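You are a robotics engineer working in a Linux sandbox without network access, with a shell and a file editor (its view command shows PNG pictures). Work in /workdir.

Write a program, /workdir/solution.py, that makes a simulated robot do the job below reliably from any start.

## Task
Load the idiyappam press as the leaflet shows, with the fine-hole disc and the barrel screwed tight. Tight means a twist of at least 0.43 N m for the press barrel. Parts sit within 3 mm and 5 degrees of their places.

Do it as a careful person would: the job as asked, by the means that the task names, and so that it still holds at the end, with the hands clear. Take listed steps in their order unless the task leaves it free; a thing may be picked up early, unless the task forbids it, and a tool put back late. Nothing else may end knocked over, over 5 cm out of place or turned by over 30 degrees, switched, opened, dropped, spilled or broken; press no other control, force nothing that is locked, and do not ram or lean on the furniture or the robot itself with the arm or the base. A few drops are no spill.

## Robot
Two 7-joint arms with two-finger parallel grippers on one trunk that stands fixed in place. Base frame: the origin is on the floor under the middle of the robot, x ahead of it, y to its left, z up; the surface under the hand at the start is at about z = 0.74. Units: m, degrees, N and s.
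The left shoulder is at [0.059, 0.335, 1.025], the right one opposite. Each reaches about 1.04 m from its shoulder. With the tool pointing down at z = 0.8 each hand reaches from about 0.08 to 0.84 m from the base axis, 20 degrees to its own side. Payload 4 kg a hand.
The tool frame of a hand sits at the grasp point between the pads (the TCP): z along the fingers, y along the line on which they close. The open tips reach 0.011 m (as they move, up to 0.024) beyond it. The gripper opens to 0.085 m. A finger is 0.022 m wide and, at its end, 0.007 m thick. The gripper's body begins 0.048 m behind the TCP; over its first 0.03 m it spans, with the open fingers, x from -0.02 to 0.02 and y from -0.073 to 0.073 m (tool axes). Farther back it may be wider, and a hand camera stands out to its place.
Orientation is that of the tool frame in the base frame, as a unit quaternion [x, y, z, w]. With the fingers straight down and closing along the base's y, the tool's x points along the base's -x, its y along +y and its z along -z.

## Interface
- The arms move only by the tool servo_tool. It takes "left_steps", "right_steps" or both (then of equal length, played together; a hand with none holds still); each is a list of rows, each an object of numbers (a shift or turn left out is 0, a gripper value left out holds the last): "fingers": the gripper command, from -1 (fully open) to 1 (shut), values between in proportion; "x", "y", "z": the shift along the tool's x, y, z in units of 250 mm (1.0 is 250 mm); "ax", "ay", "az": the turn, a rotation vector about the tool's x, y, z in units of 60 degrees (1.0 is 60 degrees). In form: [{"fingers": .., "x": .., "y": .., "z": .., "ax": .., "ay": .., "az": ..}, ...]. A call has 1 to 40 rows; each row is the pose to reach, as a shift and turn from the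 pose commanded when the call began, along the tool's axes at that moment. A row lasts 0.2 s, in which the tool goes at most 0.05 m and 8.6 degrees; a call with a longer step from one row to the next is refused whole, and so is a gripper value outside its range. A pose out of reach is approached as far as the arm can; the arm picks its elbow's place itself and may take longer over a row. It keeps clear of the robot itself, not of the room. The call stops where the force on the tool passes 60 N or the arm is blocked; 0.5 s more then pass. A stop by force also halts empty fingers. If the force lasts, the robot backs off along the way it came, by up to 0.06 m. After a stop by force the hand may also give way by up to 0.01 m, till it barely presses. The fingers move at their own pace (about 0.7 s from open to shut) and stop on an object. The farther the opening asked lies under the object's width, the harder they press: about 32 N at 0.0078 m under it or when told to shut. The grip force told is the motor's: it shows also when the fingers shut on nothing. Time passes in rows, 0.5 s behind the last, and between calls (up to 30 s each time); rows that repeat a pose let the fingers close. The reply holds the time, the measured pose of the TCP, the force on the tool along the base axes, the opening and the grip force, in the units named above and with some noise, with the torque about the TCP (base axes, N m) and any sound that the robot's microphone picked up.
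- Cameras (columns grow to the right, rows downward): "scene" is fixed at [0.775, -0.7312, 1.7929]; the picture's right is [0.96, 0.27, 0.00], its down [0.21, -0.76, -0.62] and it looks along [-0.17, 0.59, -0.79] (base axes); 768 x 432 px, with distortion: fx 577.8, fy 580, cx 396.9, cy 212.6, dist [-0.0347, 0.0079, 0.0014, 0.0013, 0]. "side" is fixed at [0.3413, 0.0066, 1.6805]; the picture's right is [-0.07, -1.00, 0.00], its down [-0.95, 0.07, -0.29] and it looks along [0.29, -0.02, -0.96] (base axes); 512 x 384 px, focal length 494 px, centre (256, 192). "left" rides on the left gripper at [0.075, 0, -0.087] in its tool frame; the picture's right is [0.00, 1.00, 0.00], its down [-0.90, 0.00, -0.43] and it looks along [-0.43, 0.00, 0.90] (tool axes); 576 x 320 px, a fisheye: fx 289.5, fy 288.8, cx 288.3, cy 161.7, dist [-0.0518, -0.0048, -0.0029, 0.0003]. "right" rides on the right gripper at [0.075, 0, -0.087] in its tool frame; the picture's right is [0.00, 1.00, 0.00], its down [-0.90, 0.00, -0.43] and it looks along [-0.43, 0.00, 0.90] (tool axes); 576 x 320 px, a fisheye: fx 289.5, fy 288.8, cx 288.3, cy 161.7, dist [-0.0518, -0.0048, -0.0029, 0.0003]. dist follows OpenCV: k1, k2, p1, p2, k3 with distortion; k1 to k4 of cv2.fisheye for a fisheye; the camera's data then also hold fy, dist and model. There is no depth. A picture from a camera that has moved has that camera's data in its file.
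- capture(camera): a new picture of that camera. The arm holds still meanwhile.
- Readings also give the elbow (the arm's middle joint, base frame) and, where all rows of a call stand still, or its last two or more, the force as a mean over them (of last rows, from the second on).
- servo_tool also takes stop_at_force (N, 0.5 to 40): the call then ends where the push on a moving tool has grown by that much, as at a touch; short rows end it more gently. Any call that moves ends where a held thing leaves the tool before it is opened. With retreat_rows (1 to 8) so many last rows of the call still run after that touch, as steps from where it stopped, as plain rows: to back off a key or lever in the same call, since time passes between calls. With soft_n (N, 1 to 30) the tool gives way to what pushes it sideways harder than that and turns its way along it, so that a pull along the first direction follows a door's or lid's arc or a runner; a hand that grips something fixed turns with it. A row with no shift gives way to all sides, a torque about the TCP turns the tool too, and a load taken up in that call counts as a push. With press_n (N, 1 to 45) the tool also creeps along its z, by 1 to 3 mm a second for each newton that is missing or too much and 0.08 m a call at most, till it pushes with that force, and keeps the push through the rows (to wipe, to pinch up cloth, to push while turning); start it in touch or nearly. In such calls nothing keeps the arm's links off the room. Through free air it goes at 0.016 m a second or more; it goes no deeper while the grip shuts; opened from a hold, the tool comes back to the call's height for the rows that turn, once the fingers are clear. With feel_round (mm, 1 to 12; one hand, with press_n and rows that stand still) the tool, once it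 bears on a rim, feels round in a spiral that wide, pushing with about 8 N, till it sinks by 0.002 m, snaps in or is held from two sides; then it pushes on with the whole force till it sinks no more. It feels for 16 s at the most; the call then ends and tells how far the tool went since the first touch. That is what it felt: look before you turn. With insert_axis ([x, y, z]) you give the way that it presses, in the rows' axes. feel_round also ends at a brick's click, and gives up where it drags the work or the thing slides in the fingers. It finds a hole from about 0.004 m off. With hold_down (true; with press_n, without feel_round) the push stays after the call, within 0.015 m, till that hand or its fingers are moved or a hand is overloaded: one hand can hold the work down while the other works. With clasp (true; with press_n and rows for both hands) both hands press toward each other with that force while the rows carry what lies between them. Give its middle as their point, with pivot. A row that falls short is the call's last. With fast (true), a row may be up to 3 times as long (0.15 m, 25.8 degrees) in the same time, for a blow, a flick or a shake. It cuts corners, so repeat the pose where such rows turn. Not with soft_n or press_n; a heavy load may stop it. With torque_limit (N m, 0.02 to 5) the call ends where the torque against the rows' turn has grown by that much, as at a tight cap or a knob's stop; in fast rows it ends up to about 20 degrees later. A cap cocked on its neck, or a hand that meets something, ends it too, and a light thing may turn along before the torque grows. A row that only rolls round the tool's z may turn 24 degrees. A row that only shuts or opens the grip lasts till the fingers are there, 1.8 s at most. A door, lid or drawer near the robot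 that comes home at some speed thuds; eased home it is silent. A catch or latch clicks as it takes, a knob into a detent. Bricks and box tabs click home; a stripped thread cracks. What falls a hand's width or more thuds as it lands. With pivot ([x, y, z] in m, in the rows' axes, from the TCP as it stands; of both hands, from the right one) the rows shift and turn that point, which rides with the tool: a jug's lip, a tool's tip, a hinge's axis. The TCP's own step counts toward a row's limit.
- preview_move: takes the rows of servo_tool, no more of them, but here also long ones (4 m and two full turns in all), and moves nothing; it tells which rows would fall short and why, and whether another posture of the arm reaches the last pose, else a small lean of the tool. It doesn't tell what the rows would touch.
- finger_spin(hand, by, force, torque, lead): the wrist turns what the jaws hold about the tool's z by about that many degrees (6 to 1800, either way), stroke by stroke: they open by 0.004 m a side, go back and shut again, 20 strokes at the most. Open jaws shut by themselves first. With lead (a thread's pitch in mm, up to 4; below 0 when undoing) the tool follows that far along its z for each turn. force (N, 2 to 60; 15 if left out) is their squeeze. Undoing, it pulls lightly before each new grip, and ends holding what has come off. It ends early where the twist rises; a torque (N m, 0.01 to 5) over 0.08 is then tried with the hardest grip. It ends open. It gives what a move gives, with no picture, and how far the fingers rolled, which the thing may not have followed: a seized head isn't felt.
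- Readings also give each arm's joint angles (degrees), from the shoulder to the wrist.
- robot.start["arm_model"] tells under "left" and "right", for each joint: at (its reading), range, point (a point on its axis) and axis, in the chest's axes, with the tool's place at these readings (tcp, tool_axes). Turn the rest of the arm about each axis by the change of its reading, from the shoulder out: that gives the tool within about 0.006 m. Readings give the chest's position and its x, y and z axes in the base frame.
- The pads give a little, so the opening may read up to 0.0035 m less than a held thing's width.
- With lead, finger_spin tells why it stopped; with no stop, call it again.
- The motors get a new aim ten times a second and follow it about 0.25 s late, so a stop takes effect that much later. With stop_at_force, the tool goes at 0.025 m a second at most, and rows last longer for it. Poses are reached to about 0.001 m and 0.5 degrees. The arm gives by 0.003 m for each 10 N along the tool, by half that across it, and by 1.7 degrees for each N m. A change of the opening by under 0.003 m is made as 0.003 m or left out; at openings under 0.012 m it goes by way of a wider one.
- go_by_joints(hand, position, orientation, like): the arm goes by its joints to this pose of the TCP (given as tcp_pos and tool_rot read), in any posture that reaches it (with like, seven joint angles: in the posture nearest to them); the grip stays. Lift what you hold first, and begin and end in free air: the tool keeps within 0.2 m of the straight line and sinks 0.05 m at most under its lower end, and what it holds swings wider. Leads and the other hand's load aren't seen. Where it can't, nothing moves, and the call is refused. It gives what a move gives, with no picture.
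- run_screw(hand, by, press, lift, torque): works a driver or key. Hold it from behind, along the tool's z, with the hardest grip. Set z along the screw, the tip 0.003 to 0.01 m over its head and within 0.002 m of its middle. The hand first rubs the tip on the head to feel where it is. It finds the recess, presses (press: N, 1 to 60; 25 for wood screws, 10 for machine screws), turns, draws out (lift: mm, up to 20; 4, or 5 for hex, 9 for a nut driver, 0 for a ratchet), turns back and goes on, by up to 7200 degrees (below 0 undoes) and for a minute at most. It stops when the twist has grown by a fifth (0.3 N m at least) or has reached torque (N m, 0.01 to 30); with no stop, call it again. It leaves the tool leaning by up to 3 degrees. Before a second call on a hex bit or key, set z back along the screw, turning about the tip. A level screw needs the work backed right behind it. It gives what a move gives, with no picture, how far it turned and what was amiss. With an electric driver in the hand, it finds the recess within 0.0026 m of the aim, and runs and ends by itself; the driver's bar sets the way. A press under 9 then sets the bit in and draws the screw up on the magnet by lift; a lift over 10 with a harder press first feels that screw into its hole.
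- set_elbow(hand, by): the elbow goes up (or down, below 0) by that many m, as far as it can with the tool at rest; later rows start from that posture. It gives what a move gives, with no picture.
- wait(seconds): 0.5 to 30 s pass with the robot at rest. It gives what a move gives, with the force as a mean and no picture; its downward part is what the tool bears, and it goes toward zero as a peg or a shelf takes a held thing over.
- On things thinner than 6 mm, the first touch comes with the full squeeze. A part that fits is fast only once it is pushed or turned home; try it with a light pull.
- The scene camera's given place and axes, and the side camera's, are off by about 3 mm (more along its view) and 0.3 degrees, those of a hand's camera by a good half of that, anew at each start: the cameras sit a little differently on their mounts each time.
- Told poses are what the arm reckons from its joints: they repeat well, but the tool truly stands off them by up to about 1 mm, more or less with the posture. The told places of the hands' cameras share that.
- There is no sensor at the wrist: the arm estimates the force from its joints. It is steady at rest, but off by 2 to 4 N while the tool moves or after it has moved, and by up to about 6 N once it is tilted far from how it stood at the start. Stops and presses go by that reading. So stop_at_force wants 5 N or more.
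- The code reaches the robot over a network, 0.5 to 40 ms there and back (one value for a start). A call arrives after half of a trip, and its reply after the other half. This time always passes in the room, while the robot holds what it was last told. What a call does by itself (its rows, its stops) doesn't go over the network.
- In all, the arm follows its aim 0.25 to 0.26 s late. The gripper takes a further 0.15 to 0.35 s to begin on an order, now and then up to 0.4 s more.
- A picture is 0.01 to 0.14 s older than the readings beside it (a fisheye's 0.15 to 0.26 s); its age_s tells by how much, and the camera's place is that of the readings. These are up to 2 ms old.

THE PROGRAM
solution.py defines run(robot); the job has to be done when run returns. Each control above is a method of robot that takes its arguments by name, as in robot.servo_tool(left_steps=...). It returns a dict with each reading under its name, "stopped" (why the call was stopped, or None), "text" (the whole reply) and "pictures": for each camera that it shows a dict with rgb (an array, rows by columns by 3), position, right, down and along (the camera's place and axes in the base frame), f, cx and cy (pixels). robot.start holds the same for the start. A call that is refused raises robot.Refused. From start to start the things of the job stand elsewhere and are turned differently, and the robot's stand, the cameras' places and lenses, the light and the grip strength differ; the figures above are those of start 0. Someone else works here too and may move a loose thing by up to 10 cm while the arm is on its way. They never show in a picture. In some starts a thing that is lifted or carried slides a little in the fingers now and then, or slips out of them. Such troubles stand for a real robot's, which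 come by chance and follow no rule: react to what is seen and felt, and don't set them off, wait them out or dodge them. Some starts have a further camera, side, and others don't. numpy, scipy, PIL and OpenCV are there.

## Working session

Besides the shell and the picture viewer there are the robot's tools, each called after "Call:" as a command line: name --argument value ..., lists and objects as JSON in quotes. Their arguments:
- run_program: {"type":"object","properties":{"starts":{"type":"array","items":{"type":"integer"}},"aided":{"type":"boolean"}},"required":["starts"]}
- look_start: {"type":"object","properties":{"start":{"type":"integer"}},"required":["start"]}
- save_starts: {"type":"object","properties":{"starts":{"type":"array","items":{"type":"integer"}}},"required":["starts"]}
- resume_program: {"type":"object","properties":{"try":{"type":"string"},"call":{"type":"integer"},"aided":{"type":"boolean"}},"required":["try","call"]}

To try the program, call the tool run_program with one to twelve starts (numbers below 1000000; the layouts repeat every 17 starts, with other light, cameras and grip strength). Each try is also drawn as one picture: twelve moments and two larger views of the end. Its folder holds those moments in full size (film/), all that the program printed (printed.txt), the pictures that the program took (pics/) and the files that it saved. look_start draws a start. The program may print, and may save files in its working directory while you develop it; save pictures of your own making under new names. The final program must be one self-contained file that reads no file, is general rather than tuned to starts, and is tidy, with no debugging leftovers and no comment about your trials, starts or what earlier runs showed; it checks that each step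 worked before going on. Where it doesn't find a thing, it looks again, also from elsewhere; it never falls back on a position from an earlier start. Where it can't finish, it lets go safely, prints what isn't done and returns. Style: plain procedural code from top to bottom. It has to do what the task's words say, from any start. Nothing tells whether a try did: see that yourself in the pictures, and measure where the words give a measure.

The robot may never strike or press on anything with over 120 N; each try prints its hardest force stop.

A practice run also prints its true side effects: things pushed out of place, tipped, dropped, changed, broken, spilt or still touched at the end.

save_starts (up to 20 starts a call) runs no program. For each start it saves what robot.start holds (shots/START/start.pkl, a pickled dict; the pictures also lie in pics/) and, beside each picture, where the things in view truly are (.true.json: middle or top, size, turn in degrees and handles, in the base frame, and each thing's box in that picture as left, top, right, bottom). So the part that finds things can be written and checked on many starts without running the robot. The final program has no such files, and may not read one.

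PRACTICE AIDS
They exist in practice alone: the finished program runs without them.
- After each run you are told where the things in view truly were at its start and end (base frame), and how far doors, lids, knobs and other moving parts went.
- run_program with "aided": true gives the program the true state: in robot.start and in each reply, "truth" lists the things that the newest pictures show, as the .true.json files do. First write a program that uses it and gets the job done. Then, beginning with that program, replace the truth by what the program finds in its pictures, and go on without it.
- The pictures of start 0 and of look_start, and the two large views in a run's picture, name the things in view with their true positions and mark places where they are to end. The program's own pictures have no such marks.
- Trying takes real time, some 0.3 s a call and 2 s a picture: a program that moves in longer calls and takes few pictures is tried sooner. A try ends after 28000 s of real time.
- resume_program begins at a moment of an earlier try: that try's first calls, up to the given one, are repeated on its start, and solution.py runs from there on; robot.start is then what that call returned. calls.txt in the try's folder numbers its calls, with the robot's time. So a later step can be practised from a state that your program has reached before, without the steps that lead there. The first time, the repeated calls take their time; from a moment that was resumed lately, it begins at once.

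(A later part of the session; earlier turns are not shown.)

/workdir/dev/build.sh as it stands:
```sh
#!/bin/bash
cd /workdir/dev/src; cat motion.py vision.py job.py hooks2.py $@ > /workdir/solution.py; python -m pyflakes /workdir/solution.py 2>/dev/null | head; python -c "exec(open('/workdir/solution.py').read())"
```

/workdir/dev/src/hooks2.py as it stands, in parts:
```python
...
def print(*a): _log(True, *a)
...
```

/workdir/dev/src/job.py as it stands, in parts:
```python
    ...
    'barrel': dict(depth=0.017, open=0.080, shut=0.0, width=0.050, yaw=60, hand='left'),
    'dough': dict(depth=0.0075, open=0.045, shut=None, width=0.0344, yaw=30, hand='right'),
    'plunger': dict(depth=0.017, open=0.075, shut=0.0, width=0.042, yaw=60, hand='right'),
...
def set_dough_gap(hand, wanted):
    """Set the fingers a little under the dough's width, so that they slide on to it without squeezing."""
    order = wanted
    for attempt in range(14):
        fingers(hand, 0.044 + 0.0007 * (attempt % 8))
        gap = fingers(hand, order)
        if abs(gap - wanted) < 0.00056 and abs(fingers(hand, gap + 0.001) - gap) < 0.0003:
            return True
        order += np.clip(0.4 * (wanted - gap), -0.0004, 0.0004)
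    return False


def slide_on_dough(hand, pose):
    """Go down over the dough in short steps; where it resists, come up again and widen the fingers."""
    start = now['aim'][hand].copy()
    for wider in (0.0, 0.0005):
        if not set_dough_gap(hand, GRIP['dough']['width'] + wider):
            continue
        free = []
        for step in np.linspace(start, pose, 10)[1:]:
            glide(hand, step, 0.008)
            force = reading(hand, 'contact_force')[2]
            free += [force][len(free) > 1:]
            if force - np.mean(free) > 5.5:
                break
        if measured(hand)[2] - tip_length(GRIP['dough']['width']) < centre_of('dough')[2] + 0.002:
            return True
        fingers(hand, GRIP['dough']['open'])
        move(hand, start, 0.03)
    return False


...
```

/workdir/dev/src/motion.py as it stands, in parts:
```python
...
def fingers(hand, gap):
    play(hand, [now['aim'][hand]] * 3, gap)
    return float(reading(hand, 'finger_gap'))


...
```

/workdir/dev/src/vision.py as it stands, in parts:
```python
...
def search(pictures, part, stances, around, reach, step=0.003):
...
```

```bash
cd /workdir/runs; cat > ../dev/g10.py <<'E'
import glob,re,sys,numpy as np
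rows=[]
for f in sorted(glob.glob('/workdir/runs/*/full.txt')):
    if len(sys.argv)>1 and not any(f.split('/')[-2].startswith(a) for a in sys.argv[1:]): continue
    L=open(f).read().split('\n')
    i=0
    while i<len(L):
        if re.search(r' [LR] slide_on_dough<',L[i]) and 'set_dough_gap' in L[i-1]:
            g0=float(re.search(r'gap ([\d.]+)',L[i-1]).group(1))*1000
            f0=[float(x) for x in re.search(r'F \[([^\]]+)\]',L[i-1]).group(1).split(',')][2]
            lag=[];F=[];G=[];gf=[]
            while i<len(L) and re.search(r' [LR] slide_on_dough<',L[i]):
                m=re.search(r'err \[\s*([-\d.]+)\s+([-\d.]+)\s+([-\d.]+)\s*\].*gap ([\d.]+) ([\d.]+) F \[([^\]]+)\]',L[i])
                lag.append(float(m.group(3)));F.append(float(m.group(6).split(',')[2]));G.append(float(m.group(4))*1000);gf.append(float(m.group(5)));i+=1
            nxt=L[i] if i<len(L) else ''
            held=[]
            for l in L[i:i+80]:
                if l.startswith('HELD') and 'dough' in l: held.append(l.split()[3][0]+re.search(r'tilt [\d.]+/(\S+)',l).group(1)+':'+l.split('off')[1].strip(' []').split()[-1])
                if l.startswith('LOST'): held.append('LOST'); break
                if 'release' in l or 'stand_up' in l or 'set_dough_gap' in l: break
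            rows.append((g0,f.split('/')[-2],len(lag),max(lag),max(F)-np.mean(F[:2]),G[-1],max(gf),gf[-1],'JAM' if 'fingers<slide' in nxt else 'ok',held[:1]+held[-1:]))
        else: i+=1
for r in sorted(rows): print('%.1f %s n%d lag %.1f dF %.1f gend %.1f gf %.1f %.1f %s %s'%r)
E
python ../dev/g10.py
```

```text
33.9 041_start114 n9 lag 0.9 dF 1.2 gend 34.7 gf 2.5 2.5 ok ['T180:23.', 'T180:21.6']
33.9 046_start114 n9 lag 1.6 dF 4.7 gend 34.7 gf 3.3 2.3 ok ['T0:19.1', 'T1:19.']
33.9 047_start121 n9 lag 1.3 dF 1.9 gend 35.1 gf 1.5 1.5 ok ['T0:21.', 'T1:20.8']
33.9 047_start122 n9 lag 1.9 dF 3.1 gend 34.8 gf 2.6 1.8 ok ['T0:20.1', 'T1:19.9']
33.9 047_start124 n7 lag 5.5 dF 7.3 gend 34.9 gf 2.4 2.4 JAM []
34.0 041_start112 n9 lag 1.2 dF 1.7 gend 34.7 gf 1.8 1.8 ok ['T180:22.', 'T179:21.2']
34.0 041_start116 n9 lag 1.1 dF 3.3 gend 34.8 gf 2.5 1.8 ok ['T88:11.6', 'T88:11.6']
34.0 046_start117 n7 lag 7.7 dF 8.8 gend 34.7 gf 2.2 0.6 JAM []
34.0 047_start120 n9 lag 1.6 dF 2.4 gend 35.3 gf 2.2 1.9 ok ['T0:22.', 'T1:20.6']
34.0 047_start126 n6 lag 4.4 dF 8.0 gend 34.7 gf 2.2 1.5 JAM []
34.1 039_start102 n9 lag 2.0 dF 2.2 gend 34.8 gf 2.1 1.4 ok ['T0:20.8', 'T0:19.5']
34.1 039_start103 n6 lag 4.0 dF 7.7 gend 34.7 gf 2.1 2.1 JAM []
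34.1 040_start107 n9 lag 0.7 dF 1.2 gend 34.7 gf 2.2 1.9 ok ['T0:21.4', 'T1:21.5']
34.1 041_start115 n9 lag 1.1 dF 3.9 gend 34.8 gf 2.0 1.7 ok ['T86:13.', 'T86:13.']
34.1 046_start118 n9 lag 1.0 dF 2.6 gend 34.8 gf 2.3 1.7 ok ['T0:20.3', 'T0:19.8']
34.3 039_start105 n9 lag 1.0 dF 3.1 gend 34.7 gf 2.1 2.1 ok ['T0:18.8', 'T0:18.8']
34.3 040_start100 n9 lag 1.3 dF 2.4 gend 35.1 gf 1.4 1.4 ok ['T87:12.5', 'T87:12.5']
34.3 041_start115 n6 lag 4.2 dF 7.5 gend 34.8 gf 1.7 1.4 JAM []
34.3 041_start115 n9 lag 1.0 dF 1.4 gend 35.1 gf 1.9 1.9 ok ['T0:23.', 'T1:23.1']
34.3 046_start115 n6 lag 3.6 dF 7.0 gend 34.8 gf 2.1 2.1 JAM []
34.3 046_start115 n9 lag 0.8 dF 3.0 gend 34.8 gf 2.4 1.0 ok []
34.3 046_start118 n9 lag 0.9 dF 2.9 gend 35.3 gf 1.8 1.7 ok []
34.3 047_start100 n6 lag 4.1 dF 8.3 gend 34.7 gf 1.7 1.7 JAM []
34.3 047_start104 n9 lag 0.9 dF 2.6 gend 34.8 gf 2.0 1.7 ok ['T0:20.1', 'T0:20.1']
34.4 039_start103 n9 lag 2.2 dF 3.8 gend 35.3 gf 2.6 1.1 ok ['T0:18.1', 'T1:17.3']
34.4 040_start107 n6 lag 5.0 dF 8.7 gend 34.7 gf 1.5 1.5 JAM []
34.4 040_start109 n6 lag 3.9 dF 5.8 gend 34.7 gf 1.2 1.2 JAM []
34.4 040_start110 n9 lag 1.3 dF 2.0 gend 34.7 gf 2.4 1.5 ok ['T74:7.2', 'T74:7.2']
34.4 041_start112 n9 lag 0.6 dF 2.9 gend 34.7 gf 2.3 1.3 ok ['T0:19.2', 'T1:19.6']
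34.4 041_start114 n9 lag 1.2 dF 3.4 gend 34.7 gf 2.1 1.9 ok ['T0:19.7', 'T0:19.3']
34.4 046_start114 n9 lag 3.0 dF 4.6 gend 34.7 gf 2.6 1.7 ok []
34.4 047_start123 n9 lag 0.6 dF 2.9 gend 34.8 gf 2.0 2.0 ok ['T0:20.', 'T3:20.4']
34.4 047_start125 n9 lag 1.8 dF 1.4 gend 34.8 gf 2.0 2.0 ok ['T0:23.4', 'T1:22.2']
34.4 047_start127 n9 lag 2.0 dF 3.1 gend 35.2 gf 2.2 2.2 ok ['T0:20.5', 'T0:20.8']
34.5 040_start106 n9 lag 1.5 dF 2.6 gend 34.8 gf 2.8 2.1 ok ['T0:21.1', 'T0:20.5']
34.5 040_start108 n9 lag 0.5 dF 3.6 gend 34.8 gf 2.5 2.5 ok ['T0:19.4', 'LOST']
34.5 041_start116 n6 lag 5.0 dF 6.2 gend 34.8 gf 1.9 1.9 JAM []
34.5 041_start116 n9 lag 0.3 dF 1.6 gend 35.2 gf 2.0 2.0 ok ['T180:22.1', 'T180:21.8']
34.5 046_start117 n9 lag 2.7 dF 5.0 gend 35.2 gf 2.3 1.9 ok []
34.5 047_start128 n9 lag 2.5 dF 2.8 gend 34.8 gf 2.5 2.2 ok ['T0:21.7', 'T1:20.4']
34.6 041_start111 n9 lag 0.4 dF 0.8 gend 35.3 gf 1.7 1.5 ok ['T180:22.', 'T178:20.3']
34.6 041_start111 n9 lag 1.3 dF 3.6 gend 35.3 gf 2.4 1.4 ok ['T0:21.6', 'T0:20.7']
34.6 041_start113 n9 lag 1.8 dF 2.4 gend 34.9 gf 1.9 1.9 ok ['T0:22.3', 'T2:22.']
34.6 046_start111 n9 lag 0.7 dF 3.5 gend 35.7 gf 1.7 1.7 ok ['T180:21.4', 'T178:20.6']
34.6 046_start111 n9 lag 2.0 dF 3.6 gend 35.3 gf 1.8 1.5 ok ['T0:22.3', 'T2:21.5']
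34.6 046_start113 n9 lag 2.0 dF 3.1 gend 34.9 gf 2.0 2.0 ok ['T0:21.6', 'T0:21.2']
34.6 047_start124 n9 lag 0.9 dF 3.8 gend 35.2 gf 2.3 2.3 ok ['T0:26.1', 'T6:24.3']
34.7 040_start107 n9 lag 1.5 dF 3.4 gend 35.3 gf 2.5 1.8 ok ['T0:23.', 'T0:21.9']
34.7 040_start107 n9 lag 2.8 dF 4.8 gend 35.3 gf 2.7 1.4 ok ['T92:10.6', 'T92:10.6']
34.7 040_start109 n9 lag 1.3 dF 1.8 gend 35.5 gf 2.0 1.3 ok ['T0:20.1', 'T0:19.7']
34.7 040_start110 n9 lag 0.8 dF 2.8 gend 35.6 gf 1.8 1.4 ok ['T0:21.4', 'T0:20.1']
34.7 041_start112 n9 lag 0.3 dF 1.6 gend 35.3 gf 1.8 1.8 ok ['T86:9.8', 'T86:9.8']
34.7 041_start114 n9 lag 1.7 dF 3.1 gend 35.3 gf 2.6 1.0 ok ['T93:8.1', 'T93:8.1']
34.7 046_start114 n9 lag 0.0 dF 3.0 gend 35.3 gf 1.7 1.7 ok ['T180:21.8', 'T179:22.1']
34.7 046_start117 n9 lag 0.9 dF 2.0 gend 35.2 gf 1.6 1.6 ok ['T180:23.1', 'T174:21.4']
34.7 047_start100 n9 lag 0.3 dF 1.9 gend 35.5 gf 1.8 1.8 ok ['T0:18.8', 'T1:18.9']
34.7 047_start126 n9 lag 0.6 dF 1.6 gend 35.4 gf 1.8 1.6 ok ['T0:19.1', 'T1:19.7']
34.8 039_start101 n9 lag 1.0 dF 1.5 gend 35.2 gf 1.8 1.8 ok ['T0:19.1', 'T1:17.8']
34.8 041_start115 n9 lag 1.0 dF 2.9 gend 35.1 gf 2.4 1.9 ok ['T0:22.7', 'T1:21.']
34.8 041_start116 n9 lag 0.9 dF 3.5 gend 35.2 gf 2.2 1.7 ok ['T0:20.7', 'T0:20.1']
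34.8 046_start115 n9 lag 0.6 dF 2.7 gend 35.6 gf 2.0 2.0 ok ['T0:19.7', 'T1:19.6']
34.8 046_start115 n9 lag 0.8 dF 1.4 gend 35.1 gf 1.9 1.9 ok ['T180:22.6', 'T179:22.9']
34.8 046_start118 n9 lag 0.6 dF 0.4 gend 35.3 gf 1.8 1.4 ok ['T180:22.8', 'T179:21.5']
34.8 047_start129 n9 lag 0.3 dF 1.7 gend 35.6 gf 1.7 1.7 ok ['T0:17.9', 'T3:18.1']
34.9 041_start113 n9 lag 0.5 dF 0.9 gend 35.2 gf 1.6 1.6 ok ['T180:22.5', 'T179:21.5']
34.9 041_start113 n9 lag 1.5 dF 1.9 gend 35.2 gf 1.8 0.8 ok ['T88:12.4', 'T88:12.4']
34.9 046_start113 n9 lag 0.3 dF 2.2 gend 35.2 gf 1.9 1.9 ok ['T180:22.', 'T179:22.5']
34.9 046_start113 n9 lag 1.6 dF 2.5 gend 35.2 gf 1.6 1.3 ok []
35.0 041_start111 n9 lag 0.3 dF 2.9 gend 35.7 gf 1.8 1.0 ok ['T86:10.9', 'T86:10.9']
35.1 040_start100 n9 lag 0.2 dF 1.1 gend 35.5 gf 1.4 1.4 ok ['T180:20.4', 'T180:20.1']
35.1 040_start100 n9 lag 1.0 dF 1.5 gend 35.9 gf 1.3 1.3 ok ['T0:20.5', 'LOST']
35.2 040_start109 n9 lag 0.3 dF 0.6 gend 35.5 gf 1.6 0.8 ok ['T180:19.1', 'T179:18.']
35.2 040_start109 n9 lag 0.5 dF 2.3 gend 35.5 gf 1.4 1.3 ok ['T94:10.', 'T94:10.']
35.2 040_start109 n9 lag 1.1 dF 1.5 gend 35.5 gf 1.1 1.0 ok ['T86:10.2', 'T86:10.2']
35.2 040_start109 n9 lag 3.0 dF 5.0 gend 35.5 gf 1.9 1.9 ok ['T94:10.8', 'T94:10.8']
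35.2 046_start117 n9 lag 2.0 dF 2.8 gend 35.7 gf 2.5 2.5 ok ['T0:24.', 'T1:23.1']
35.3 046_start111 n9 lag 1.4 dF 2.8 gend 35.7 gf 1.5 1.5 ok []
```

```bash
cd /workdir/runs; for d in 047_*; do echo -n "$d: "; grep -E "L turn_tight" $d/full.txt | sed -E 's/.*err \[[^]]*\] \[ *([-0-9.]+) .*Mz ([-0-9.]+) .*/\2(\1)/' | tr '\n' ' '; grep TWIST $d/full.txt | tr '\n' ' '; echo; done; grep -B3 -A3 LOST 040_start100/full.txt | cut -c1-220 | tail -12
```

```text
047_start100: 0.05(-0.2) 0.13(-0.2) 0.31(0.7) 0.31(1.) 0.31(0.6) 0.32(0.8) 0.27(0.8) 0.76(1.3) 0.97(1.7) 0.01(0.2) TWIST 0.86 
047_start104: -0.04(-0.5) -0.09(-0.3) -0.05(-0.8) -0.16(-0.7) 0.08(-0.2) 0.33(0.2) 0.52(0.7) 0.73(0.7) 0.8(1.2) 0.78(1.4) 0.72(1.3) 0.65(0.9) 0.42(0.7) 0.52(0.9) 0.75(1.1) 0.24(0.1) TWIST 0.79 
047_start120: -0.08(-0.1) 0.11(0.4) 0.22(0.9) 0.44(1.) 0.27(0.6) 0.16(0.6) 0.37(1.) 0.64(1.2) 0.65(1.3) 0.16(0.7) 0.29(0.6) 0.62(1.3) 0.68(1.8) 0.54(1.5) 0.85(1.2) 0.03(0.1) TWIST 0.7 
047_start121: -0.04(0.1) 0.02(0.4) 0.55(0.8) 0.67(1.2) 0.4(0.8) 0.45(0.9) 0.73(1.) 0.39(0.8) 0.37(0.6) 0.36(0.8) 0.45(1.) 0.64(1.3) 0.83(1.6) 0.35(0.8) 0.71(1.2) 0.44(0.3) TWIST 0.74 
047_start122: 0.12(-0.1) 0.13(-0.3) -0.08(-0.2) -0.02(-0.2) 0.38(0.3) 0.2(0.6) 0.58(0.7) 0.61(0.8) 0.58(1.) 0.54(0.7) 0.78(0.9) 0.79(1.4) 0.87(1.9) 1.01(1.8) 0.11(0.4) TWIST 0.94 
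047_start123: 0.03(-0.3) 0.04(-0.6) -0.06(-0.4) 0.22(0.5) 0.4(0.4) 0.59(0.4) 0.09(-0.1) 0.35(0.2) 0.66(1.) 0.66(1.1) 0.68(1.3) 0.93(1.6) 1.01(1.8) 0.18(0.1) TWIST 0.97 
047_start124: -0.03(0.3) 0.21(0.4) -0.13(-0.) -0.22(-0.3) 0.11(0.4) 0.59(0.9) 0.55(0.8) 0.74(1.2) 0.7(1.8) 0.72(1.7) 0.79(1.2) 0.64(1.3) 0.5(0.8) 0.64(1.) 0.67(1.5) 0.2(0.4) TWIST 0.76 
047_start125: -0.18(0.2) 0.07(0.2) -0.28(-0.) 0.02(0.8) -0.13(0.8) 0.28(0.8) 0.41(1.1) 0.45(1.6) 0.31(0.9) 0.53(1.2) 0.73(1.8) 0.92(2.2) 0.93(2.5) 0.26(1.2) TWIST 0.92 
047_start126: -0.11(0.1) 0.01(0.1) -0.06(-0.1) -0.16(0.2) 0.36(0.3) 0.23(0.7) 0.04(0.5) 0.25(0.8) 0.44(1.) 0.59(1.1) 0.69(1.6) 0.76(1.7) 0.93(1.8) 0.89(2.1) 0.28(0.9) TWIST 0.91 
047_start127: 0.1(-0.5) 0.09(-0.1) 0.57(0.5) 0.57(0.8) 0.78(0.8) 0.65(0.5) 0.66(0.7) 0.86(0.9) 0.89(1.3) 0.37(-0.) TWIST 0.88 
047_start128: 0.12(0.2) -0.04(0.1) -0.17(-0.2) 0.05(0.8) 0.17(0.6) 0.16(0.5) 0.49(1.) 0.6(1.) 0.51(1.3) 0.93(1.8) 0.97(2.1) 0.53(0.7) TWIST 0.95 
047_start129: -0.02(0.2) 0.32(0.8) 0.4(0.9) 0.45(1.2) 0.57(1.2) 0.4(0.9) 0.51(1.2) 0.42(1.) 0.36(1.) 0.43(1.2) 0.65(1.7) 0.77(1.4) 0.76(1.9) 0.63(1.8) 0.79(1.7) -0.03(0.7) TWIST 0.76 
HELD 52 dough True [ 0.5764 -0.0948  0.79  ] err [ 0.4  0.2 -1. ] foot err [ 0.2 -0.1] yaw err 0.0 tilt 0.9/0 m 0.67 off [-1.  -0.5 20. ]
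   245.8 R shift_held<carry<experiment [ 0.5554 -0.1011  0.81  ] [-141.6    0.9    0.6] err [0.2 0.  0.6] [-0.  0.  0.] gap 0.0355 1.2 F [-0.5, -0.3, -1.3] Mz 0.21 E [ 0.31 -0.15  1.32] [ 37  46  21  85 -20  51  29]   
PIC 53 call 197 still_held<still_held<shift_held<carry
LOST 53 dough gap 0.0355 {'centre': [0.554, -0.102, 0.791], 'tilt': 1}
real slip
   248.1 R experiment [ 0.5554 -0.1011  0.802 ] [-141.6   32.9   26.1] err [ 0.3 -0.6 -0.1] [-0.1 -0.  -0. ] gap 0.0355 1.0 F [-2.4, 0.1, -2.2] Mz 0.01 E [ 0.37 -0.4   1.3 ] [-11  50 -40 125 -18 -28  52]   
   249.7 R fingers<experiment [ 0.5554 -0.1011  0.802 ] [-141.6   32.9   26.1] err [ 0.3 -0.3  0.4] [-0.1 -0.  -0. ] gap 0.055 0.2 F [-2.2, 0.6, -1.3] Mz 0.1 E [ 0.37 -0.4   1.3 ] [-11  50 -40 125 -18 -28  52]   
```

```bash
cd /workdir/dev/src; cp job.py job_047.py; python - <<'E'
s=open('job.py').read()
s=s.replace("shut=None, width=0.0344,","shut=None, width=0.0351,")
s=s.replace("if abs(gap - wanted) < 0.00056 and","if abs(gap - wanted) < 0.00052 and")
s=s.replace("for attempt in range(14):\n        fingers(hand, 0.044","for attempt in range(16):\n        fingers(hand, 0.044")
s=s.replace("for step in np.linspace(start, pose, 10)[1:]:","for step in np.linspace(start, pose, 17)[1:]:")
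s=s.replace("free += [force][len(free) > 1:]\n            if force - np.mean(free) > 5.5:","free += [force][len(free) > 2:]\n            if force - np.mean(free) > 5.2:")
open('job.py','w').write(s)
E
diff job.py job_047.py; cat exp.py; cd ..; ./build.sh
```

```text
187c187
<     'dough': dict(depth=0.0075, open=0.045, shut=None, width=0.0351, yaw=30, hand='right'),
---
>     'dough': dict(depth=0.0075, open=0.045, shut=None, width=0.0344, yaw=30, hand='right'),
300c300
<     for attempt in range(16):
---
>     for attempt in range(14):
303c303
<         if abs(gap - wanted) < 0.00052 and abs(fingers(hand, gap + 0.001) - gap) < 0.0003:
---
>         if abs(gap - wanted) < 0.00056 and abs(fingers(hand, gap + 0.001) - gap) < 0.0003:
316c316
<         for step in np.linspace(start, pose, 17)[1:]:
---
>         for step in np.linspace(start, pose, 10)[1:]:
319,320c319,320
<             free += [force][len(free) > 2:]
<             if force - np.mean(free) > 5.2:
---
>             free += [force][len(free) > 1:]
>             if force - np.mean(free) > 5.5:
import os
def experiment(robot):
    rng = np.random.default_rng(int.from_bytes(os.urandom(4), 'little'))
    resume_state(robot, {})
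    survey(); set_ring(); check_cameras()
    for part in PARTS:
        try:
            hand = hand_for(part); pick(hand, part)
            goal = np.array([0.46, 0.13 * SIDE[hand]])
            xy = foot_of(part)[:2] + (goal - foot_of(part)[:2]) * rng.uniform(0.15, 0.95)
            yaw = SIDE[hand] * rng.uniform(0, 200) if part != 'disc' else now['aim'][hand][3]
            if not carry(hand, part, xy, yaw): print('real slip')
            if part != 'disc':
                p = now['aim'][hand].copy(); p[4:] = -42 * heading(yaw); p[2] -= 0.008 if part == 'dough' else 0.025; move(hand, p, 0.05)
            fingers(hand, GRIP[part]['width'] + 0.02); now['held'] = None
            p = now['aim'][hand].copy(); p[2] += 0.07; move(hand, p, 0.05); p[4:] = 0; move(hand, p)
            put_down(hand, part); print('== DROPPED', truth_now(part))
            hunt(hand, part); print('seen', centre_of(part), round(tilt_of(part)))
            pick(hand, part); shift_held(hand, part, foot_of(part)[:2], 0.77, now['aim'][hand][3])
            print('== PICKED', truth_now(part), round(now['reply']['clock']))
            now['source'] = None; put_down(hand, part)
        except (RuntimeError, robot.Refused) as e:
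            print('== FAILED', part, e); clear_hands()
PARTS = ['dough', 'barrel', 'plunger']
```

```bash
cd /workdir/dev; ./build.sh exp.py
```

```text
(no output)
```

Call:
run_program --starts '[115,130,131,133,134,135]' --aided true

```text
start 115: the program ran to its end; ended at 702 s after 553 calls; force stops 0; side effects: none; picture: runs/048_start115/film.png
truly, at the start (base frame, m): press ring middle [0.633, -0.03, 0.751], turned -75.0 degrees; fine-hole disc middle [0.604, 0.21, 0.757], turned -94.0 degrees; dough roll middle [0.607, -0.187, 0.77], turned -99.0 degrees; press plunger middle [0.699, -0.242, 0.795], turned -99.0 degrees; press barrel middle [0.709, 0.202, 0.791], turned -94.0 degrees; star disc middle [0.61, 0.28, 0.757], turned -94.0 degrees; slot disc middle [0.599, 0.14, 0.757], turned -94.0 degrees; blue tray middle [0.659, 0.206, 0.748], turned -94.0 degrees; green tray middle [0.655, -0.235, 0.745], turned -99.0 degrees
truly, at the end (base frame, m): press ring middle [0.45, 0.0, 0.751], turned -75.0 degrees; fine-hole disc middle [0.603, 0.182, 0.754], turned -89.0 degrees; dough roll middle [0.403, -0.077, 0.759], turned -152.0 degrees; press plunger middle [0.411, -0.181, 0.791], turned 18.0 degrees; press barrel middle [0.413, 0.185, 0.787], turned -33.0 degrees; green tray middle [0.656, -0.237, 0.745], turned -99.0 degrees; star disc middle [0.623, 0.268, 0.757], turned -95.0 degrees; slot disc middle [0.61, 0.127, 0.757], turned -95.0 degrees; blue tray middle [0.672, 0.191, 0.748], turned -95.0 degrees
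 135.9 call 114 put_down right dough from experiment
== DROPPED [('dough', [0.483, -0.143, 0.759], -133.0, 86)]
 138.8 call 117 hunt right dough from experiment
seen [ 0.481  -0.1428  0.7609] 90
 169.4 call 146 stand_up right dough from pick<experiment
 193.1 call 160 hunt right dough from pick<experiment
 226.5 call 191 stand_up right dough from pick<experiment
 250.1 call 205 hunt right dough from pick<experiment
 286.0 call 237 stand_up right dough from pick<experiment
 309.3 call 250 hunt right dough from pick<experiment
 343.9 call 282 stand_up right dough from pick<experiment
 367.0 call 296 hunt right dough from pick<experiment
 402.0 call 328 stand_up right dough from pick<experiment
 425.4 call 342 hunt right dough from pick<experiment
== PICKED [('dough', [0.409, -0.127, 0.797], -92.0, 1)] 460
 460.2 call 377 put_down right dough from experiment
HELD 62 barrel False [0.709  0.202  0.7911] err [-1.   1.   0.1] foot err [-0.8  1.2] yaw err 0.4 tilt 0.4/0 m 0.95 off [ 0.6  1.2 53.7]
real slip
 493.8 call 402 put_down left barrel from experiment
== DROPPED [('barrel', [0.673, 0.203, 0.769], -134.0, 90)]
 496.4 call 405 hunt left barrel from experiment
seen [0.6724 0.2046 0.7693] 90
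 525.8 call 421 stand_up left barrel from pick<experiment
 558.3 call 439 hunt left barrel from pick<experiment
== PICKED [('barrel', [0.414, 0.185, 0.817], -33.0, 0)] 578
 578.5 call 456 put_down left barrel from experiment
 620.9 call 491 put_down right plunger from experiment
== DROPPED [('plunger', [0.578, -0.14, 0.77], -101.0, 96)]
 623.6 call 494 hunt right plunger from experiment
seen [ 0.5778 -0.1369  0.7604] 90
 643.5 call 508 stand_up right plunger from pick<experiment
 668.3 call 522 hunt right plunger from pick<experiment
== PICKED [('plunger', [0.412, -0.154, 0.822], 18.0, 0)] 688
 687.6 call 540 put_down right plunger from experiment
END 702 s, 553 calls, 97 pictures

start 130: the program ran to its end; ended at 600 s after 440 calls; force stops 0; side effects: none; picture: runs/048_start130/film.png
truly, at the start (base frame, m): press ring middle [0.661, -0.079, 0.751], turned -105.0 degrees; fine-hole disc middle [0.6, 0.117, 0.757], turned -77.0 degrees; dough roll middle [0.607, -0.247, 0.77], turned -89.0 degrees; press plunger middle [0.707, -0.285, 0.795], turned -89.0 degrees; press barrel middle [0.702, 0.14, 0.791], turned -77.0 degrees; green tray middle [0.662, -0.286, 0.745], turned -89.0 degrees; star disc middle [0.584, 0.185, 0.757], turned -77.0 degrees; slot disc middle [0.616, 0.048, 0.757], turned -77.0 degrees; blue tray middle [0.653, 0.129, 0.748], turned -77.0 degrees
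truly, at the end (base frame, m): press ring middle [0.45, 0.001, 0.751], turned -105.0 degrees; fine-hole disc middle [0.607, 0.113, 0.757], turned -79.0 degrees; dough roll middle [0.41, -0.119, 0.766], turned 160.0 degrees; press plunger middle [0.429, -0.18, 0.791], turned 19.0 degrees; press barrel middle [0.546, 0.127, 0.776], turned -47.0 degrees; green tray middle [0.662, -0.286, 0.745], turned -89.0 degrees; star disc middle [0.586, 0.187, 0.757], turned -80.0 degrees; slot disc middle [0.616, 0.049, 0.757], turned -77.0 degrees; blue tray middle [0.654, 0.129, 0.748], turned -77.0 degrees
  31.6 call 18 hunt right ring from pick<set_ring<experiment
 147.3 call 126 put_down right dough from experiment
== DROPPED [('dough', [0.49, -0.163, 0.759], 174.0, 86)]
 150.3 call 129 hunt right dough from experiment
seen [ 0.4882 -0.1644  0.7604] 90
 234.7 call 193 stand_up right dough from pick<experiment
 257.5 call 206 hunt right dough from pick<experiment
== PICKED [('dough', [0.409, -0.129, 0.798], 161.0, 178)] 292
 291.7 call 241 put_down right dough from experiment
 350.4 call 296 put_down left barrel from experiment
== DROPPED [('barrel', [0.546, 0.127, 0.776], -47.0, 99)]
 353.0 call 299 hunt left barrel from experiment
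seen [0.5427 0.129  0.773 ] 90
 370.0 call 307 hunt left barrel from find<pick<experiment
 392.5 call 318 hunt left barrel from find<pick<experiment
 437.6 call 333 hunt left barrel from find<pick<experiment
 461.9 call 344 hunt left barrel from find<pick<experiment
== FAILED barrel the barrel cannot be made out
 510.1 call 376 put_down right plunger from experiment
== DROPPED [('plunger', [0.696, -0.286, 0.765], 139.0, 90)]
 512.7 call 379 hunt right plunger from experiment
seen [ 0.6958 -0.2834  0.7607] 90
 539.2 call 396 stand_up right plunger from pick<experiment
 569.5 call 412 hunt right plunger from pick<experiment
== PICKED [('plunger', [0.439, -0.182, 0.823], 19.0, 0)] 589
 589.3 call 430 put_down right plunger from experiment
END 600 s, 440 calls, 104 pictures

start 131: the program ran to its end; ended at 482 s after 380 calls; force stops 0; side effects: none; picture: runs/048_start131/film.png
truly, at the start (base frame, m): press ring middle [0.665, -0.065, 0.751], turned -92.0 degrees; fine-hole disc middle [0.602, 0.174, 0.757], turned -103.0 degrees; dough roll middle [0.582, -0.245, 0.77], turned -74.0 degrees; press plunger middle [0.689, -0.255, 0.795], turned -74.0 degrees; press barrel middle [0.705, 0.151, 0.791], turned -103.0 degrees; star disc middle [0.618, 0.243, 0.757], turned -103.0 degrees; slot disc middle [0.587, 0.106, 0.757], turned -103.0 degrees; blue tray middle [0.656, 0.162, 0.748], turned -103.0 degrees; green tray middle [0.646, -0.268, 0.745], turned -74.0 degrees
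truly, at the end (base frame, m): press ring middle [0.453, -0.001, 0.751], turned -92.0 degrees; fine-hole disc middle [0.574, 0.173, 0.752], turned -76.0 degrees; dough roll middle [0.409, -0.12, 0.766], turned -74.0 degrees; press plunger middle [0.43, -0.18, 0.791], turned 19.0 degrees; press barrel middle [0.415, 0.143, 0.787], turned 151.0 degrees; green tray middle [0.646, -0.268, 0.745], turned -74.0 degrees; star disc middle [0.618, 0.243, 0.757], turned -103.0 degrees; slot disc middle [0.587, 0.106, 0.757], turned -103.0 degrees; blue tray middle [0.656, 0.162, 0.748], turned -103.0 degrees
 133.3 call 111 put_down right dough from experiment
== DROPPED [('dough', [0.435, -0.146, 0.759], -13.0, 86)]
 135.9 call 114 hunt right dough from experiment
seen [ 0.4359 -0.1467  0.7608] 90
 172.8 call 147 stand_up right dough from pick<experiment
 197.1 call 161 hunt right dough from pick<experiment
== PICKED [('dough', [0.407, -0.128, 0.797], -73.0, 179)] 231
 231.3 call 196 put_down right dough from experiment
 269.4 call 227 put_down left barrel from experiment
== DROPPED [('barrel', [0.691, 0.181, 0.769], 45.0, 90)]
 272.2 call 230 hunt left barrel from experiment
seen [0.6933 0.1806 0.7673] 90
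 306.4 call 247 stand_up left barrel from pick<experiment
 337.3 call 263 hunt left barrel from pick<experiment
== PICKED [('barrel', [0.414, 0.144, 0.82], 151.0, 0)] 358
 357.9 call 279 put_down left barrel from experiment
 398.9 call 316 put_down right plunger from experiment
== DROPPED [('plunger', [0.555, -0.148, 0.768], -159.0, 82)]
 401.5 call 319 hunt right plunger from experiment
seen [ 0.5568 -0.145   0.7647] 90
 425.8 call 336 stand_up right plunger from pick<experiment
 451.7 call 351 hunt right plunger from pick<experiment
== PICKED [('plunger', [0.44, -0.179, 0.823], 19.0, 1)] 471
 471.3 call 370 put_down right plunger from experiment
END 482 s, 380 calls, 85 pictures

start 133: the program ran to its end; ended at 504 s after 395 calls; force stops 0; side effects: none; picture: runs/048_start133/film.png
truly, at the start (base frame, m): press ring middle [0.694, 0.087, 0.751], turned -105.0 degrees; fine-hole disc middle [0.645, 0.326, 0.757], turned -97.0 degrees; dough roll middle [0.65, -0.096, 0.77], turned -81.0 degrees; press plunger middle [0.756, -0.12, 0.795], turned -81.0 degrees; press barrel middle [0.749, 0.312, 0.791], turned -97.0 degrees; slot disc middle [0.636, 0.256, 0.757], turned -97.0 degrees; star disc middle [0.654, 0.395, 0.757], turned -97.0 degrees; blue tray middle [0.7, 0.319, 0.748], turned -97.0 degrees; green tray middle [0.711, -0.127, 0.745], turned -81.0 degrees
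truly, at the end (base frame, m): press ring middle [0.45, 0.0, 0.751], turned -99.0 degrees; fine-hole disc middle [0.645, 0.326, 0.757], turned -97.0 degrees; dough roll middle [0.406, -0.112, 0.766], turned 141.0 degrees; press plunger middle [0.45, -0.18, 0.791], turned 19.0 degrees; press barrel middle [0.411, 0.18, 0.787], turned 130.0 degrees; green tray middle [0.711, -0.127, 0.745], turned -81.0 degrees; slot disc middle [0.638, 0.257, 0.757], turned -96.0 degrees; star disc middle [0.654, 0.395, 0.757], turned -97.0 degrees; blue tray middle [0.7, 0.319, 0.748], turned -97.0 degrees
  48.1 call 20 hunt left ring from pick<set_ring<experiment
 168.6 call 128 put_down right dough from experiment
== DROPPED [('dough', [0.494, -0.135, 0.759], -159.0, 86)]
 171.7 call 131 hunt right dough from experiment
seen [ 0.4924 -0.1343  0.7605] 90
 206.8 call 163 stand_up right dough from pick<experiment
 230.2 call 177 hunt right dough from pick<experiment
HELD 46 dough False [ 0.4045 -0.1118  0.7661] err [-1.5  0.2  0.1] foot err [-1.5  0.4] yaw err 0.0 tilt 0.5/180 m 0.95 off [ 1.4  2.2 52.2]
== PICKED [('dough', [0.406, -0.112, 0.766], 141.0, 180)] 265
 264.7 call 212 put_down right dough from experiment
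HELD 47 dough False [ 0.4043 -0.111   0.7667] err [-1.7  1.   0.7] foot err [-1.7  1. ] yaw err 0.0 tilt 0.2/180 m 0.97 off [ 2.1  2.7 75.9]
 310.8 call 254 put_down left barrel from experiment
== DROPPED [('barrel', [0.596, 0.167, 0.765], -71.0, 90)]
 313.5 call 257 hunt left barrel from experiment
seen [0.5956 0.1675 0.7655] 90
 337.6 call 271 stand_up left barrel from pick<experiment
 362.3 call 285 hunt left barrel from pick<experiment
== PICKED [('barrel', [0.411, 0.181, 0.819], 130.0, 1)] 382
 382.4 call 302 put_down left barrel from experiment
!414 r experiment  ['right hand out of reach, approached as far as the arm can: row 6 (row 6: joint 4 at its 
!415 r experiment  ['right hand out of reach, approached as far as the arm can: row 1 (row 1: joint 4 at its 
!416 r experiment  ['right hand out of reach, approached as far as the arm can: row 1 (row 1: joint 4 at its 
!419 r experiment  ['right hand out of reach, approached as far as the arm can: row 4 (row 4: joint 4, 6 at i
!420 r experiment  ['right hand out of reach, approached as far as the arm can: row 1 (row 1: joint 4, 6 at i
!421 r experiment  ['right hand out of reach, approached as far as the arm can: row 1 (row 1: joint 4, 6 at i
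 422.6 call 336 put_down right plunger from experiment
== DROPPED [('plunger', [0.665, -0.077, 0.765], -104.0, 90)]
 425.6 call 339 hunt right plunger from experiment
seen [ 0.6638 -0.0741  0.7589] 90
 445.1 call 353 stand_up right plunger from pick<experiment
 471.6 call 367 hunt right plunger from pick<experiment
== PICKED [('plunger', [0.441, -0.184, 0.823], 19.0, 0)] 493
 492.9 call 385 put_down right plunger from experiment
END 504 s, 395 calls, 93 pictures

start 134: the program ran to its end; ended at 609 s after 464 calls; force stops 0; side effects: none; picture: runs/048_start134/film.png
truly, at the start (base frame, m): press ring middle [0.684, 0.081, 0.751], turned -100.0 degrees; fine-hole disc middle [0.645, 0.327, 0.757], turned -95.0 degrees; dough roll middle [0.642, -0.075, 0.77], turned -87.0 degrees; press plunger middle [0.744, -0.109, 0.795], turned -87.0 degrees; press barrel middle [0.749, 0.318, 0.791], turned -95.0 degrees; slot disc middle [0.639, 0.257, 0.757], turned -95.0 degrees; star disc middle [0.651, 0.396, 0.757], turned -95.0 degrees; blue tray middle [0.699, 0.322, 0.748], turned -95.0 degrees; green tray middle [0.699, -0.112, 0.745], turned -87.0 degrees
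truly, at the end (base frame, m): press ring middle [0.45, -0.002, 0.751], turned -101.0 degrees; fine-hole disc middle [0.626, 0.31, 0.757], turned -96.0 degrees; dough roll middle [0.405, -0.113, 0.766], turned -93.0 degrees; press plunger middle [0.45, -0.181, 0.791], turned 1.0 degrees; press barrel middle [0.411, 0.138, 0.787], turned 150.0 degrees; green tray middle [0.699, -0.112, 0.745], turned -87.0 degrees; star disc middle [0.633, 0.379, 0.757], turned -96.0 degrees; slot disc middle [0.643, 0.257, 0.752], turned -95.0 degrees; blue tray middle [0.681, 0.304, 0.748], turned -96.0 degrees
  31.1 call 18 hunt left ring from pick<set_ring<experiment
 168.1 call 138 put_down right dough from experiment
== DROPPED [('dough', [0.55, -0.141, 0.759], -61.0, 86)]
 171.2 call 141 hunt right dough from experiment
seen [ 0.5479 -0.1395  0.7613] 90
 257.2 call 205 stand_up right dough from pick<experiment
 283.4 call 220 hunt right dough from pick<experiment
== PICKED [('dough', [0.406, -0.114, 0.797], -93.0, 1)] 367
 367.1 call 287 put_down right dough from experiment
!401 l experiment  ['left hand out of reach, approached as far as the arm can: row 6 (row 6: joint 4, 6 at it
!402 l experiment  ['left hand out of reach, approached as far as the arm can: row 1 (row 1: joint 4, 6 at it
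!403 l experiment  ['left hand out of reach, approached as far as the arm can: row 1 (row 1: joint 4, 6 at it
!406 l experiment  ['left hand out of reach, approached as far as the arm can: row 3 (row 3: joint 4, 6 at it
!407 l experiment  ['left hand out of reach, approached as far as the arm can: row 1 (row 1: joint 4, 6 at it
!408 l experiment  ['left hand out of reach, approached as far as the arm can: row 1 (row 1: joint 4, 6 at it
 409.7 call 322 put_down left barrel from experiment
== DROPPED [('barrel', [0.72, 0.242, 0.769], -61.0, 90)]
 412.3 call 325 hunt left barrel from experiment
seen [0.719  0.2438 0.7674] 90
 439.4 call 339 stand_up left barrel from pick<experiment
 465.6 call 353 hunt left barrel from pick<experiment
== PICKED [('barrel', [0.415, 0.145, 0.819], 150.0, 0)] 487
 486.9 call 371 put_down left barrel from experiment
 527.9 call 406 put_down right plunger from experiment
== DROPPED [('plunger', [0.711, -0.071, 0.765], -123.0, 90)]
 530.9 call 409 hunt right plunger from experiment
seen [ 0.7105 -0.0686  0.7574] 90
 552.6 call 423 stand_up right plunger from pick<experiment
 577.3 call 436 hunt right plunger from pick<experiment
== PICKED [('plunger', [0.44, -0.182, 0.823], 1.0, 0)] 598
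 597.8 call 454 put_down right plunger from experiment
END 609 s, 464 calls, 94 pictures

start 135: the program ran to its end; ended at 513 s after 404 calls; force stops 0; side effects: none; picture: runs/048_start135/film.png
truly, at the start (base frame, m): press ring middle [0.568, 0.012, 0.751], turned -83.0 degrees; fine-hole disc middle [0.552, 0.23, 0.757], turned -87.0 degrees; dough roll middle [0.564, -0.139, 0.77], turned -93.0 degrees; press plunger middle [0.662, -0.185, 0.795], turned -93.0 degrees; press barrel middle [0.657, 0.236, 0.791], turned -87.0 degrees; green tray middle [0.617, -0.183, 0.745], turned -93.0 degrees; star disc middle [0.549, 0.3, 0.757], turned -87.0 degrees; slot disc middle [0.556, 0.161, 0.757], turned -87.0 degrees; blue tray middle [0.607, 0.233, 0.748], turned -87.0 degrees; leaflet middle [0.854, 0.029, 0.873], turned -92.0 degrees
truly, at the end (base frame, m): press ring middle [0.451, -0.001, 0.751], turned -83.0 degrees; fine-hole disc middle [0.567, 0.234, 0.757], turned -83.0 degrees; dough roll middle [0.407, -0.116, 0.766], turned -72.0 degrees; press plunger middle [0.411, -0.182, 0.791], turned -1.0 degrees; press barrel middle [0.413, 0.146, 0.787], turned 146.0 degrees; green tray middle [0.619, -0.181, 0.745], turned -94.0 degrees; star disc middle [0.559, 0.304, 0.757], turned -83.0 degrees; slot disc middle [0.576, 0.165, 0.757], turned -83.0 degrees; blue tray middle [0.622, 0.241, 0.748], turned -83.0 degrees
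 136.2 call 106 put_down right dough from experiment
== DROPPED [('dough', [0.46, -0.207, 0.759], 55.0, 94)]
 139.2 call 109 hunt right dough from experiment
seen [ 0.4581 -0.2057  0.7608] 90
 169.8 call 138 stand_up right dough from pick<experiment
 195.5 call 154 hunt right dough from pick<experiment
== PICKED [('dough', [0.408, -0.124, 0.798], -73.0, 179)] 230
 230.4 call 189 put_down right dough from experiment
 284.1 call 235 put_down left barrel from experiment
== DROPPED [('barrel', [0.468, 0.182, 0.765], 62.0, 90)]
 287.2 call 238 hunt left barrel from experiment
seen [0.4678 0.1835 0.7634] 90
 313.7 call 254 stand_up left barrel from pick<experiment
 339.7 call 271 hunt left barrel from pick<experiment
== PICKED [('barrel', [0.413, 0.146, 0.817], 145.0, 0)] 362
 361.6 call 288 put_down left barrel from experiment
 407.7 call 328 put_down right plunger from experiment
== DROPPED [('plunger', [0.521, -0.119, 0.771], -129.0, 97)]
 410.7 call 331 hunt right plunger from experiment
seen [ 0.5218 -0.116   0.7587] 90
 426.2 call 342 hunt right plunger from pick<experiment
 454.6 call 360 stand_up right plunger from pick<experiment
 479.4 call 374 hunt right plunger from pick<experiment
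== PICKED [('plunger', [0.412, -0.158, 0.823], -1.0, 0)] 500
 499.5 call 392 put_down right plunger from experiment
END 513 s, 404 calls, 94 pictures
```

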